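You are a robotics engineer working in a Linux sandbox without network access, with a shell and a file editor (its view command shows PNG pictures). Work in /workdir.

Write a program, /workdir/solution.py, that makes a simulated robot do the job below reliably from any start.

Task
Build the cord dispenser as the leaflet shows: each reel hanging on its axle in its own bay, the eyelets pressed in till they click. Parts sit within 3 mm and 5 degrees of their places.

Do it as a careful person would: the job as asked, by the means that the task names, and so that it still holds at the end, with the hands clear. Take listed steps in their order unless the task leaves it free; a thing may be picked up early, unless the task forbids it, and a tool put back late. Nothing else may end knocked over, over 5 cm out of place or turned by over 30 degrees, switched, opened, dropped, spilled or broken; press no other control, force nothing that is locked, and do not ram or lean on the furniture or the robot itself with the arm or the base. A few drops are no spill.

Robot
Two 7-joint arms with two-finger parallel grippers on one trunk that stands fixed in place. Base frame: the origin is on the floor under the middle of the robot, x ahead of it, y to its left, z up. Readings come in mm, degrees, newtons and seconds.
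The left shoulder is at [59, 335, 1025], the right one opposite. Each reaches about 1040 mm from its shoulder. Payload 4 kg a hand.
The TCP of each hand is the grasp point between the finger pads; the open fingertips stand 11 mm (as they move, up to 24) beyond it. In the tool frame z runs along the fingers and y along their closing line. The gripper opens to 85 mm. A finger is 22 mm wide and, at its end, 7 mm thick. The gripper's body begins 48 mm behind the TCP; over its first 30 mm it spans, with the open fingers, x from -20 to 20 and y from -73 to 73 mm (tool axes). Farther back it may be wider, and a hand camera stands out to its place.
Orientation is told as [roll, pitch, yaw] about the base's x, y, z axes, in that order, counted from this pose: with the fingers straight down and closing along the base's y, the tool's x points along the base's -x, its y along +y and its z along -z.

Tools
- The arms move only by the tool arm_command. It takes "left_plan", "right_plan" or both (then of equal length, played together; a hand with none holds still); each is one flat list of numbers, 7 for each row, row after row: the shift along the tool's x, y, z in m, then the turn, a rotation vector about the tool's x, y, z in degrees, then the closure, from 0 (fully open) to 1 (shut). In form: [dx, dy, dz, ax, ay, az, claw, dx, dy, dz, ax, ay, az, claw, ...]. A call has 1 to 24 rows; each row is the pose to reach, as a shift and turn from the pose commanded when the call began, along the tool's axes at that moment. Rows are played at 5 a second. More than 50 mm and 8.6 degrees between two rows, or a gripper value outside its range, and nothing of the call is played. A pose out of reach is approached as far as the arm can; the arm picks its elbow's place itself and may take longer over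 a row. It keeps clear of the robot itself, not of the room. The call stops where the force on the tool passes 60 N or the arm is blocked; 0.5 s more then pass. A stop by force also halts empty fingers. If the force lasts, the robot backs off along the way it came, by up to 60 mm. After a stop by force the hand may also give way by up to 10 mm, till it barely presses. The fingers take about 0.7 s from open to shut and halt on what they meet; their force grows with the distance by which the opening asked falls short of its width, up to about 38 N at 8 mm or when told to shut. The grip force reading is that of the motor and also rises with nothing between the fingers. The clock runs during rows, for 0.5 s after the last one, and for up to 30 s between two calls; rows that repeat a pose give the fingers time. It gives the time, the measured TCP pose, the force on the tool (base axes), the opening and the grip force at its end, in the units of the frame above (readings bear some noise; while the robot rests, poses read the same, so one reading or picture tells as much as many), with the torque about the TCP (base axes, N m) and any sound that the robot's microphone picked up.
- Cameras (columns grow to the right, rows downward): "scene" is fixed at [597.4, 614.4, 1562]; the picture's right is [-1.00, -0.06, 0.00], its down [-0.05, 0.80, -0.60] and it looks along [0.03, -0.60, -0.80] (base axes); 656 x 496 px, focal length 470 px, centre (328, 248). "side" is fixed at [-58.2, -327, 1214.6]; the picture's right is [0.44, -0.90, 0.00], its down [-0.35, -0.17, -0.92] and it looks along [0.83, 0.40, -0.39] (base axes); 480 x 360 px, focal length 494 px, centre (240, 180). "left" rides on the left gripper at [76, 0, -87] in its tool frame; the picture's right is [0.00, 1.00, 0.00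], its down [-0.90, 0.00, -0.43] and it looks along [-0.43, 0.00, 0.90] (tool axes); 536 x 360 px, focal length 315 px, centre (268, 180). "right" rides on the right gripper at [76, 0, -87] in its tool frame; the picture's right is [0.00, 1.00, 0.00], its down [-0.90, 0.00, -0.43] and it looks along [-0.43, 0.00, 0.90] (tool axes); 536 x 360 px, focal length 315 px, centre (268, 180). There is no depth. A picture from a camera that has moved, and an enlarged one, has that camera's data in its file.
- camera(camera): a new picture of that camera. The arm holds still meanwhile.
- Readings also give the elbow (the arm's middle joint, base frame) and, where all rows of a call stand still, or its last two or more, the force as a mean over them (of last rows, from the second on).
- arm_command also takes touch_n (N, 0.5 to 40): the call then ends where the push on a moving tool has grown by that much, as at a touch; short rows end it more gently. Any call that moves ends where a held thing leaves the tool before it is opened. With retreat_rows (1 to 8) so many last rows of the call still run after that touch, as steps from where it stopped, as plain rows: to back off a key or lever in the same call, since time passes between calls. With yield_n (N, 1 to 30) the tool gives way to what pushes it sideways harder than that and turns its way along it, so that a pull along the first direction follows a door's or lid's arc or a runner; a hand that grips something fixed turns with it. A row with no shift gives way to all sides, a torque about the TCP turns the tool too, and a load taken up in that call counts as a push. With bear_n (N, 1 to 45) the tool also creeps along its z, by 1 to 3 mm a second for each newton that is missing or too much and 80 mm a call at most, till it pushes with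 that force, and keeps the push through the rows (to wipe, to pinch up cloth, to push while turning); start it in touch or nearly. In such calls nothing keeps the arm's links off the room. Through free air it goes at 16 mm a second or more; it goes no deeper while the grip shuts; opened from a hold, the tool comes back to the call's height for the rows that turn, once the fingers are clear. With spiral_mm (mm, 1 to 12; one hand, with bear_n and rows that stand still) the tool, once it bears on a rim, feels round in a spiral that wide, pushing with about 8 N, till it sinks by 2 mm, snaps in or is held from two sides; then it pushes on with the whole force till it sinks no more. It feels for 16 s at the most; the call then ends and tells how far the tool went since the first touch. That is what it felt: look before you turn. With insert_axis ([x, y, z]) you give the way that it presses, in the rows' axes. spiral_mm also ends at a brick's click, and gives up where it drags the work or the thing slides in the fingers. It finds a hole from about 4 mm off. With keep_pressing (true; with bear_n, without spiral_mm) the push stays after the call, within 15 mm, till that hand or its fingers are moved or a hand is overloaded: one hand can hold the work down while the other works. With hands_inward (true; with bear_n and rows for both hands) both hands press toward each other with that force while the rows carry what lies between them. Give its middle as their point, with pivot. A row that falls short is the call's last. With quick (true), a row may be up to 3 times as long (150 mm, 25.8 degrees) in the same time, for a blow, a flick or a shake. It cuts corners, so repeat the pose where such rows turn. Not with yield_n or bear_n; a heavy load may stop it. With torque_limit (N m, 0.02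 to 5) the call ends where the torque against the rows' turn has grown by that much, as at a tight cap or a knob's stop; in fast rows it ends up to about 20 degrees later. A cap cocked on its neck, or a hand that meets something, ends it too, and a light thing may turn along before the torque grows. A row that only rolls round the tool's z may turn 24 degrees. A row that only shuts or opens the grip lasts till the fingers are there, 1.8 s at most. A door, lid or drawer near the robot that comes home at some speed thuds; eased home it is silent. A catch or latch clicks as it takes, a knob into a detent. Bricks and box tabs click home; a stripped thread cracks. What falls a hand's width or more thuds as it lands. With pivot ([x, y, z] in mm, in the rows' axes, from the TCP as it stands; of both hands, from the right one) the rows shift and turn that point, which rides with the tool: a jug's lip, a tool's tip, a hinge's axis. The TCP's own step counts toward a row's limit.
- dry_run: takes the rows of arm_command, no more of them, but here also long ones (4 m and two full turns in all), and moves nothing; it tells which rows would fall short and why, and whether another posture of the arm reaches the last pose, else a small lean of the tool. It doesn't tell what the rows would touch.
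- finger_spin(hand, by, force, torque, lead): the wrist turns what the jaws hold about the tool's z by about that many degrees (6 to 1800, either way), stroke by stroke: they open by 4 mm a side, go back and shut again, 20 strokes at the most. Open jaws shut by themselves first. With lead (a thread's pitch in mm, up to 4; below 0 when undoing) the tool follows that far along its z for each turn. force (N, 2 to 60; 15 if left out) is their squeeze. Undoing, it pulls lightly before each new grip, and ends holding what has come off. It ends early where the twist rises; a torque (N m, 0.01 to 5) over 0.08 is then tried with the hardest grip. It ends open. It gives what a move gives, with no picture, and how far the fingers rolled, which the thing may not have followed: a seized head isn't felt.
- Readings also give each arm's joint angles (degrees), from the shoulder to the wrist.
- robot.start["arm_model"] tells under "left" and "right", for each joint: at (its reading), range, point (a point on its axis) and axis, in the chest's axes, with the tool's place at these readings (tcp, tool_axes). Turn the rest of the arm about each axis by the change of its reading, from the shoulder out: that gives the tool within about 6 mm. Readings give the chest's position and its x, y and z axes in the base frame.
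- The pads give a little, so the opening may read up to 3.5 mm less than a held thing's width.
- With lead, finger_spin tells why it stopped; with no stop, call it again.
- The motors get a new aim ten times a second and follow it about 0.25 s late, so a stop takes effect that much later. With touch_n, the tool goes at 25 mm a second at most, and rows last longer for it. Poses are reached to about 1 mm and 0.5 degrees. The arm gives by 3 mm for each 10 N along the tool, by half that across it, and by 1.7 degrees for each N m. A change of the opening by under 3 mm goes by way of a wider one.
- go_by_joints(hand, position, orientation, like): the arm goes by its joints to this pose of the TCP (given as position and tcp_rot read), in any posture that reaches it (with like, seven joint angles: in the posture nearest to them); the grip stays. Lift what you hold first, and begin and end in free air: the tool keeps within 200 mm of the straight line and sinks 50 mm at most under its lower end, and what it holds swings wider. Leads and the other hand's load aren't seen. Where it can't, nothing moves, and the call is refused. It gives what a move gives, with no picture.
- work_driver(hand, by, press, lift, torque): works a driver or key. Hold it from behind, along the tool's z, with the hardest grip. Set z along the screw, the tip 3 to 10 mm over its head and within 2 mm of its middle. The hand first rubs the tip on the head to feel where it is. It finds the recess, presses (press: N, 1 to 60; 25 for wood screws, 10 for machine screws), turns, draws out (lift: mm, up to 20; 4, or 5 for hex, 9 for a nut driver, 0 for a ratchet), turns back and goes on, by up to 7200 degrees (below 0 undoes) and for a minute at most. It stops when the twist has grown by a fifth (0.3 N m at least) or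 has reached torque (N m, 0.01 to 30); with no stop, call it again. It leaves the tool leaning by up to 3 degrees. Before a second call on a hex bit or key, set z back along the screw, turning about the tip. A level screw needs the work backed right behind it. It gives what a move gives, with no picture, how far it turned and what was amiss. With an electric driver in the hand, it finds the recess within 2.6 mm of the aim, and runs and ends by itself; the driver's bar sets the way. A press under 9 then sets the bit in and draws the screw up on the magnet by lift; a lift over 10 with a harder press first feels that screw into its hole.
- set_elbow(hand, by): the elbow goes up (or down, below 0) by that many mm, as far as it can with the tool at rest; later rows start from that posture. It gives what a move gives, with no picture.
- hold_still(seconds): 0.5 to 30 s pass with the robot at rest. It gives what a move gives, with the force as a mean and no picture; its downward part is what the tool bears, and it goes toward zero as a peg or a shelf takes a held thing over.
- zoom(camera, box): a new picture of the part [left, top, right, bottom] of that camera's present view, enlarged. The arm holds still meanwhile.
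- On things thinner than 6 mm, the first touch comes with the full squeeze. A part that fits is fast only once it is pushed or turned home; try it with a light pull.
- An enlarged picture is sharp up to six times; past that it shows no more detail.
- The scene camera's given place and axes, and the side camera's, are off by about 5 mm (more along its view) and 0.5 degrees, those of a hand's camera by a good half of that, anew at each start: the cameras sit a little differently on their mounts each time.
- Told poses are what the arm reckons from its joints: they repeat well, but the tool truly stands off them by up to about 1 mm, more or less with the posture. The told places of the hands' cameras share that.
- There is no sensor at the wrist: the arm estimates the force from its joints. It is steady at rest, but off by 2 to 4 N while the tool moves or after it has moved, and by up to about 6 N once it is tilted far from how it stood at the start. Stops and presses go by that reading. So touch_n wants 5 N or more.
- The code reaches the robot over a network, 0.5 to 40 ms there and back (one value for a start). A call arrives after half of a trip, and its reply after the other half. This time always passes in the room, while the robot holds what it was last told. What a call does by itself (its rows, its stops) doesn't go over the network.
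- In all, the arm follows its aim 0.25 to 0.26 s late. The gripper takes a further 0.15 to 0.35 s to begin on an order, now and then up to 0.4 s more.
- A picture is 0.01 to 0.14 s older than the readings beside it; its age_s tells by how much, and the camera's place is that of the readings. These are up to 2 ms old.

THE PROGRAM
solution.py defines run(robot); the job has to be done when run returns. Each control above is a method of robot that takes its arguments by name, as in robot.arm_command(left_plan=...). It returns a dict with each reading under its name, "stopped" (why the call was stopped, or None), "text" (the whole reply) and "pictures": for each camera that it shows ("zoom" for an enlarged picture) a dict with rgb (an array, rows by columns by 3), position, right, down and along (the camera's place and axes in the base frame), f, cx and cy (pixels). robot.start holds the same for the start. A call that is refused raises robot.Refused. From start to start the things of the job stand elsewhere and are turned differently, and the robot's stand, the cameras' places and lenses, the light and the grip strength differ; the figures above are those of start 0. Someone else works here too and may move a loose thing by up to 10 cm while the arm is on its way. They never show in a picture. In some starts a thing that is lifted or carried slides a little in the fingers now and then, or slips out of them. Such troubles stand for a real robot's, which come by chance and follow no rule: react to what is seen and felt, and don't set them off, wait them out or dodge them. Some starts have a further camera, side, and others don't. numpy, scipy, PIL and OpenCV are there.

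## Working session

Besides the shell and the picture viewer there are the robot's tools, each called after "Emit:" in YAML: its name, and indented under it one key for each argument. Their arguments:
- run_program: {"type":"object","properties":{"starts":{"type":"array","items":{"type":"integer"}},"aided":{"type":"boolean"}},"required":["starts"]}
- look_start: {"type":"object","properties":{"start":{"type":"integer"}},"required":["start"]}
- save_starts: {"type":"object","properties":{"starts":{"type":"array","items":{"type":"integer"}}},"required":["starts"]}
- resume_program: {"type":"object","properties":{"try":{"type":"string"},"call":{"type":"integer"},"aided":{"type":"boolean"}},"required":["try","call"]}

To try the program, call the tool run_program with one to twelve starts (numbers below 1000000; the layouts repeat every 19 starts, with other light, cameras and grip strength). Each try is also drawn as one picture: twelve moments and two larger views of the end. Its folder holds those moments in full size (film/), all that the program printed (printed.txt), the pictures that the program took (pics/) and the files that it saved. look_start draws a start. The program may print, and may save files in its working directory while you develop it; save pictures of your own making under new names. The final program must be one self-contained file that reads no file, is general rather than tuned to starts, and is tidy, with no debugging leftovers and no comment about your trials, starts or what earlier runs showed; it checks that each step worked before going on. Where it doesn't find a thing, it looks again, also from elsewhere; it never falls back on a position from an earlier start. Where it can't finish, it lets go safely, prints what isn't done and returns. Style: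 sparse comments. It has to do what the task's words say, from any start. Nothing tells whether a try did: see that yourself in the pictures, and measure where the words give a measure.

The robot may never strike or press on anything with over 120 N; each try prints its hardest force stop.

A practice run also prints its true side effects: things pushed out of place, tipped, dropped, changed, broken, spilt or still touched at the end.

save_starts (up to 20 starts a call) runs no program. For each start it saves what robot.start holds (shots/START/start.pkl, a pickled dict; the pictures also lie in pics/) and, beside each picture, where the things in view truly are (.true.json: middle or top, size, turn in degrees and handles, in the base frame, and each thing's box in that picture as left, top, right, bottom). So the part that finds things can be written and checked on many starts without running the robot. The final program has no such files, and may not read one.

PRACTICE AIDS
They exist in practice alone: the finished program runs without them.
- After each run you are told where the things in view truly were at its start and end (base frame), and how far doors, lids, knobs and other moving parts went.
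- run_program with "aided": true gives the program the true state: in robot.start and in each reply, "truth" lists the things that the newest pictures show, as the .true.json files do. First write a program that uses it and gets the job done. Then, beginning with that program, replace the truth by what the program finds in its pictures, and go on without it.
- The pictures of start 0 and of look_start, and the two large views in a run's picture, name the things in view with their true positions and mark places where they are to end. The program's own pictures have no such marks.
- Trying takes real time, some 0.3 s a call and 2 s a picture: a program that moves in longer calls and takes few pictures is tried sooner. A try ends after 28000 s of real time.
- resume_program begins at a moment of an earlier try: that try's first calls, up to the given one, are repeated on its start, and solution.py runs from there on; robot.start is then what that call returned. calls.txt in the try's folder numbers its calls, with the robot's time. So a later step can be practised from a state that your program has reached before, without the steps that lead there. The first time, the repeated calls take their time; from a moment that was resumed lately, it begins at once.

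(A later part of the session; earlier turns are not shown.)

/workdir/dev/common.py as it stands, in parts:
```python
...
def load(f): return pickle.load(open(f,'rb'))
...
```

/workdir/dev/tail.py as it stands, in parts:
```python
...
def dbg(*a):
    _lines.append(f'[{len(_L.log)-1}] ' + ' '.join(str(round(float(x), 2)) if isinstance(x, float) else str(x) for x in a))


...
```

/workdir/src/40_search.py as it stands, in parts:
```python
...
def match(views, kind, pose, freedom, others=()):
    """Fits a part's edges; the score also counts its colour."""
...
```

View /workdir/pics/a.png

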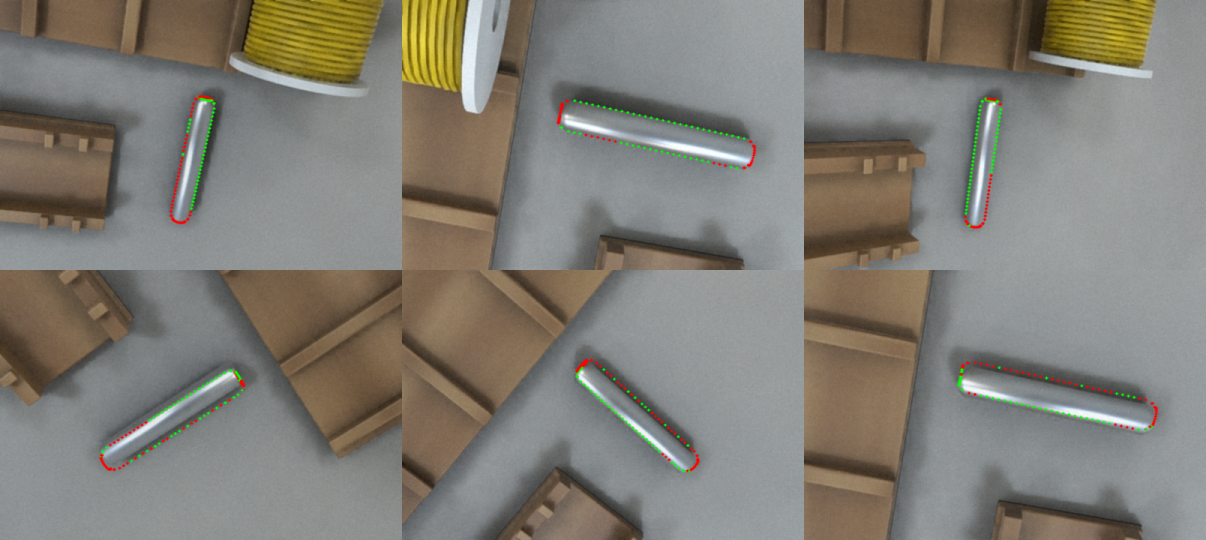

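```bash
cd /workdir && grep -n -i "34\.5\|(0, -3[0-9]" /tmp/src_bak1/*.py /tmp/src_bak2/*.py | cut -c1-170; for r in 008_start0 010_start13 011_start4 011_start13 012_start0 012_start4; do grep -A2 "see axle" runs/$r/dbg.txt 2>/dev/null| grep " gap [0-9]* *.*\[.*\[" | tr -s ' ' | cut -c1-80; done; sed -n '/^def base_shape/,/^def rack_shape/p' src/20_shapes.py; grep -h " down " runs/012_*/dbg.txt | tr -s ' ' | cut -c1-75
```

```text
/tmp/src_bak1/60_job.py:36:    AXLE: Handling(10, 16, [(abs(roll) / 8, turn(y=roll) @ pinch((0, -34.5, 0), 10, 0, -90)) for roll in range(-20, 21, 5)],
/tmp/src_bak2/60_job.py:28:    AXLE: Handling(16, HALF_TURNS, 0, [pinch((13 - depth) / 2, (0, -34.5, 0), 10, depth, 0, -90, tilt)
[224] gap 9.7 [0.8 0.8 2.1] [ 0.28 -0.07 -0.79 -0.1 0.08 0.34]
[271] gap 9.7 [0.7 1.8 1.5] [-0.13 -0.25 -0.19 -0. -0.16 0.21]
[318] gap 9.7 [0. 1.4 0.9] [-0.28 -0.77 -0.55 0.2 -0.08 -0.25]
[256] gap 9.5 [ 0.6 -0.8 2.7] [ 0.06 -0.38 -0.54 0.4 -0.1 -0.15]
[141] gap 9.6 [ 1.1 0.4 -0.1] [ 0.26 -0.26 0.22 0.1 -0.22 -0.09]
[160] gap 9.6 [-2.1 1.2 1.7] [ 0.35 0.18 0.36 0.1 -0.17 -0.19]
[179] gap 9.6 [ 1.3 1. -0.4] [ 0.17 -0.09 0.64 0.1 0.2 -0.05]
[198] gap 9.6 [-1.4 2.6 1.5] [-0.12 -0.15 0.04 -0. 0.28 0.21]
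[217] gap 9.6 [1.5 0.1 0.3] [-0.11 -0.42 0.3 -0. -0.24 -0.08]
[236] gap 9.6 [-1.4 1.7 1.1] [-0.11 0.3 0.55 -0. -0.39 -0.11]
[255] gap 9.6 [ 0.5 1.5 -0.5] [-0.44 -0.29 0.09 0. -0.07 0.26]
[274] gap 9.6 [-0.4 2. 2.2] [-0.12 0.44 0.07 0.2 -0.16 0.36]
[128] gap 9.5 [-0.7 0.6 -0.2] [-0.68 0.73 -0.59 0.1 -0.03 -0.13]
[147] gap 9.5 [-0.6 -0.2 -0.2] [-0.4 0.06 0.61 0.1 0.09 -0.21]
[166] gap 9.5 [-0.6 -0.6 0.7] [ 0.16 -0.49 0.08 -0.1 0.1 0.08]
[185] gap 9.5 [-0.1 -0.8 1. ] [-0.15 -0.21 -0.8 0.1 0.1 -0.04]
[204] gap 9.5 [-1.1 -0.1 1. ] [ 0.5 0.34 -0.19 0.2 -0.02 -0.01]
[223] gap 9.5 [-0.8 0.1 -0.3] [ 0.41 -0.41 -0.05 0. 0.07 0.09]
[242] gap 9.5 [ 0.4 -1.4 0.7] [ 0.19 0.39 -0.02 0. 0.1 0.2 ]
[261] gap 9.5 [-0.8 -0.8 1.6] [ 0.35 -0.28 0.08 0. 0.14 -0.12]
[240] gap 18.1 [1.3 1.9 4.8] [-0.52 -0.49 2.14 0.1 -0.28 0.21]
[262] gap 9.7 [0. 1.7 0.6] [-0.04 -0.28 -0.29 0.1 -0.09 0.09]
[313] gap 9.7 [-0.2 2.2 -1.3] [ 0.52 0.14 0.45 0. -0.07 -0.16]
[364] gap 9.9 [0.4 1.6 2.4] [-0.15 -0.42 1.74 0.2 -0.17 -0.16]
[238] gap 9.6 [ 0.5 1.5 -0.1] [ 0.28 0.16 -0.2 -0.1 0. -0.06]
[289] gap 9.6 [-2.2 1.4 0.5] [ 0.28 0.07 0.15 -0.1 0.02 -0.2 ]
[338] gap 9.6 [-1.6 1.6 1.4] [ 0.15 -0.07 0.11 -0. 0.18 -0.05]
[648] gap 9.9 [-1.7 1.1 1.5] [-0.29 -0.37 -0.11 0.2 0.1 -0.16]
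def base_shape():
    shape = Shape(6)
    shape.box((-69, 69), (-129, 129), (0, 18.5))
    shape.outline(rectangle(69.7, 129.7, 19), 0.2)
    for y in SLOTS:
        shape.outline(rectangle(55.2, 9.05, 20, y))
    return shape


def cheek_shape():
    shape = Shape(4)
    half = [(55, 1.5), (55, 30), (25.9, 30), (17, 70), (9, 70), (5.6, 66), (5.6, 52)]
    profile = half + [(-x, z) for x, z in half[::-1]]
    for y in (-9, 9):
        shape.outline([(x, y, z) for x, z in profile])
    for x, z in profile:
        shape.line((x, -9, z), (x, 9, z))
    shape.box((-55, 55), (-9, 9), (1.5, 30))
    shape.box((-6, 6), (-1.5, 1.5), (50, 64))
    shape.solid([(e * x, y, z) for x, z in ((26.1, 29), (21, 52)) for e in (-1, 1) for y in (-9, 9)])
    for e in (-1, 1):
        shape.solid([(e * x, y, z) for x, z in [(21.2, 51), (5.6, 51)] + half[3:] for y in (-9, 9)])
        shape.drum((e * PIN_X, 0, 35), Z, 2.95, 10, rims=())
    return shape


def rail_shape(bosses):
    shape = Shape(5)
    shape.box((-10.6, 10.6), (-119.6, 119.6), (0.3, 9.7))
    for z in (0.3, 9.7):
        shape.outline(rectangle(10.85, 119.85, z), 0.5)
    shape.spacing = 1.5
    for y in SLOTS:
        shape.circle(np.array([0, y, 10]), Z, 3.45)
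    shape.spacing = 2.5
    for y in bosses:
        shape.drum((0, y, 12), Z, 10.6, 4, 0.6, rims=(1,))
        shape.circle(np.array([0, y, 14]), Z, 5.6)
    return shape


def eyelet_shape():
    shape = Shape(2)
    shape.drum((0, 0, 5), Z, 9, 10, rims=(-1,))
    shape.drum((0, 0, 10.5), Z, 8.05, 1, rims=(1,), sides=False)
    shape.drum((0, 0, -3.5), Z, 5.5, 7, 0.6, rims=(-1,))
    shape.drum((0, 0, -7.8), Z, 4, 1.6, rims=(), sides=False)
    shape.spacing = 1
    shape.circle(11 * Z, Z, 2.5)
    return shape


def reel_shape():
    shape = Shape(4)
    shape.drum((0, 0, 0), Y, 23, 41, 0.5, rims=())
    for e in (-1, 1):
        shape.drum((0, e * 21.5, 0), Y, 28, 3)
        shape.circle(e * 23 * Y, Y, 6)
    return shape


def axle_shape():
    shape = Shape(2)
    shape.drum((0, 0, 0), Y, 4.92, 59, rims=())
    shape.spacing = 0.8
    for e in (-1, 1):
        shape.drum((0, e * 30.4, 0), Y, 4.3, 0.4, 0.5, rims=())
        shape.drum((0, e * 31.2, 0), Y, 3.3, 1, rims=(e,), sides=False)
    return shape


def rack_shape(*boxes):
[34] down (0, 0) [ 0.22 0.09 0.57 -0.12 0.15 -0.33] [0. 1.2 5.1]
[56] down (0, 0) [ 0.09 -0.42 -0.17 0.02 0.06 -0.1 ] [-0.3 0.4 3. ]
[78] down (0, 0) [ 0.45 -0.07 7.55 0.25 -0.39 -0.09] [ 0.1 -0.5 0.8]
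[99] down (0, 0) [-0.08 -0.08 8.22 -0.08 -0.17 0.14] [-0.9 1.1 -0.5]
[105] down (2, 0) [ 0.96 0.1 10.44 0.03 -0.19 0.24] [-2.5 0.6 1.3]
[111] down (-2, 0) [-0.77 0.3 0.71 -0.24 0.08 -0.15] [2.7 0.8 2.3]
[133] down (0, 0) [ 0.24 -0.12 0.37 -0.37 -0.16 -0.19] [ 0. -0.4 3.3]
[158] down (0, 0) [ 0.7 -0.26 0.3 -0.02 0.1 -0.05] [ 0.6 -0.3 2.2]
[184] down (0, 0) [ 0.74 -0.07 -0.54 0.1 0.19 0.25] [-0.7 -0.1 1.9]
[207] down (0, 0) [ 0.57 -0.25 -0.36 -0.13 -0.17 0.05] [ 1.2 -0.3 2.6]
[229] down (0, 0) [ 0.34 0.11 -0.19 0.1 -0.03 0.31] [0.1 0.5 2.5]
[304] down (0, 0) [ 0.3 0.37 1.23 -0.08 -0.06 -0.05] [0.4 1.4 1.5]
[355] down (0, 0) [-0.2 -0.31 0.64 -0.22 0. 0.12] [ 0.5 -0.4 0. ]
[407] down (0, 0) [-0.22 0.62 0.81 -0.04 0.28 -0.25] [-0.8 1.3 1.8]
[34] down (0, 0) [-0.2 -0.13 -0.03 0.11 0.37 -0.16] [-1.2 3.1 3.1]
[56] down (0, 0) [ 0.09 0.07 0.53 -0.12 -0.05 -0.05] [-0.7 -0.3 0. ]
[78] down (0, 0) [-0.14 -0.63 9.59 -0.07 -0.05 -0. ] [-2.4 1.9 1.4]
[83] down (2, 0) [ 4.29 -0.57 11.02 0.01 -0.46 0. ] [-1.5 -0.2 1. ]
[89] down (-2, 0) [-0.87 -0.45 0.9 -0.16 -0.11 -0.06] [1.5 0.6 4.1]
[111] down (0, 0) [-0.04 -0.41 0.41 -0.12 -0.05 -0.03] [-0.6 1.8 2.7]
[132] down (0, 0) [ 0.33 -0.8 0.78 -0.19 -0.24 -0.15] [-1.4 -1.3 4. ]
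[157] down (0, 0) [ 0.17 0.4 0.06 -0.02 0.05 0. ] [-2.9 -1.3 5.5]
[182] down (0, 0) [ 0.11 -0.36 0.12 -0.23 -0.21 0.13] [-0.6 -1. 3. ]
[205] down (0, 0) [ 0.28 -0.35 0.28 0.11 -0.08 -0.1 ] [0.4 1.7 3.5]
[228] down (0, 0) [ 0.31 -0.11 0.33 -0.18 -0.06 0.3 ] [-0.1 1. 3.4]
[280] down (0, 0) [-0.52 0.33 1.34 0.19 -0.03 0.16] [ 1.6 -0.1 2.9]
[379] down (0, 0) [ 0.31 0.18 1.98 -0.22 -0.43 -0.23] [0.7 1.5 2. ]
[691] down (0, 0) [-0.42 -0.61 1.07 0.02 -0.14 -0.02] [0.9 0.5 2.5]
```

```bash
cd /workdir && cat > dev/bias.py <<'E'
import sys,re,pickle,numpy as np
np.set_printoptions(precision=1,suppress=True)
for d in sys.argv[1:]:
    L=pickle.load(open(d+'/log.pkl','rb'));cur=None;R={}
    for l in open(d+'/dbg.txt'):
        m=re.match(r'\[(\d+)\] +plan (\w+)',l)
        if m: cur=m.group(2)+m.group(1)
        m=re.match(r'\[(\d+)\] +off \S+ \[(.*?)\]',l)
        if m:
            T=L[int(m.group(1))][2].get('truth') or [];off=np.array(m.group(2).split(),float);n=cur.rstrip('0123456789')
            b=[t for t in T if 'base' in t['name']];c=[t for t in T if n in t['name']]
            if not b or not c: continue
            c=max(c,key=lambda t:t['centre'][2]);b=b[0];k=[k for k in b if 'turn' in k or 'yaw' in k][0];a=np.radians(b[k]+90)
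            v=np.subtract(c['centre'],b['centre']);x,y=v[0]*np.cos(a)+v[1]*np.sin(a),-v[0]*np.sin(a)+v[1]*np.cos(a)
            x-={'tie':45,'guide':-45,'eyelet':-45}.get(n,0);y=(y+35*(n!='cheek'))%70-35;z=v[2]-{'cheek':33,'tie':33,'guide':35,'eyelet':43}.get(n,53.5)
            R.setdefault(cur,[]).append(np.array([x,y,z])-off[:3])
    print(d,' '.join(f'{k[:3]}{np.mean(v[1:],0)}' for k,v in R.items()))
E
python3 dev/bias.py runs/008_start0 runs/012_start0 runs/012_start4
```

```text
runs/008_start0 
runs/012_start0 che[ 0.2  0.1 -0. ] che[ 0.5 -0.1 -0.4] che[ 0.3 -0.1 -0.2] che[ 0.7 -0.6 -0.3] tie[-0.3  0.2 -0.6] gui[ 0.1  0.2 -0. ] eye[-0.9 -0.8  1.6] eye[-1.1 -0.8  0.4] eye[-1.  -0.8  0.7] red[-1.  -0.9 -0. ] yel[-0.3 -0.8 -0.1] blu[-0.7 -0.8 -0.5]
runs/012_start4 che[-1.1  0.5  0. ] che[-0.4  0.3  0.1] che[0.  0.1 0.1] che[0.1 0.4 0.5] tie[-0.   0.9 -0.9] gui[-0.3  0.9 -0. ] eye[-1.9  0.7  1.2] eye[-1.9  1.   0.9] eye[-0.9  0.3  0.1] red[ 0.1  0.1 -0.2] yel[-0.5 -0.1 -0.5] blu[-0.8  1.  -0.3]
```

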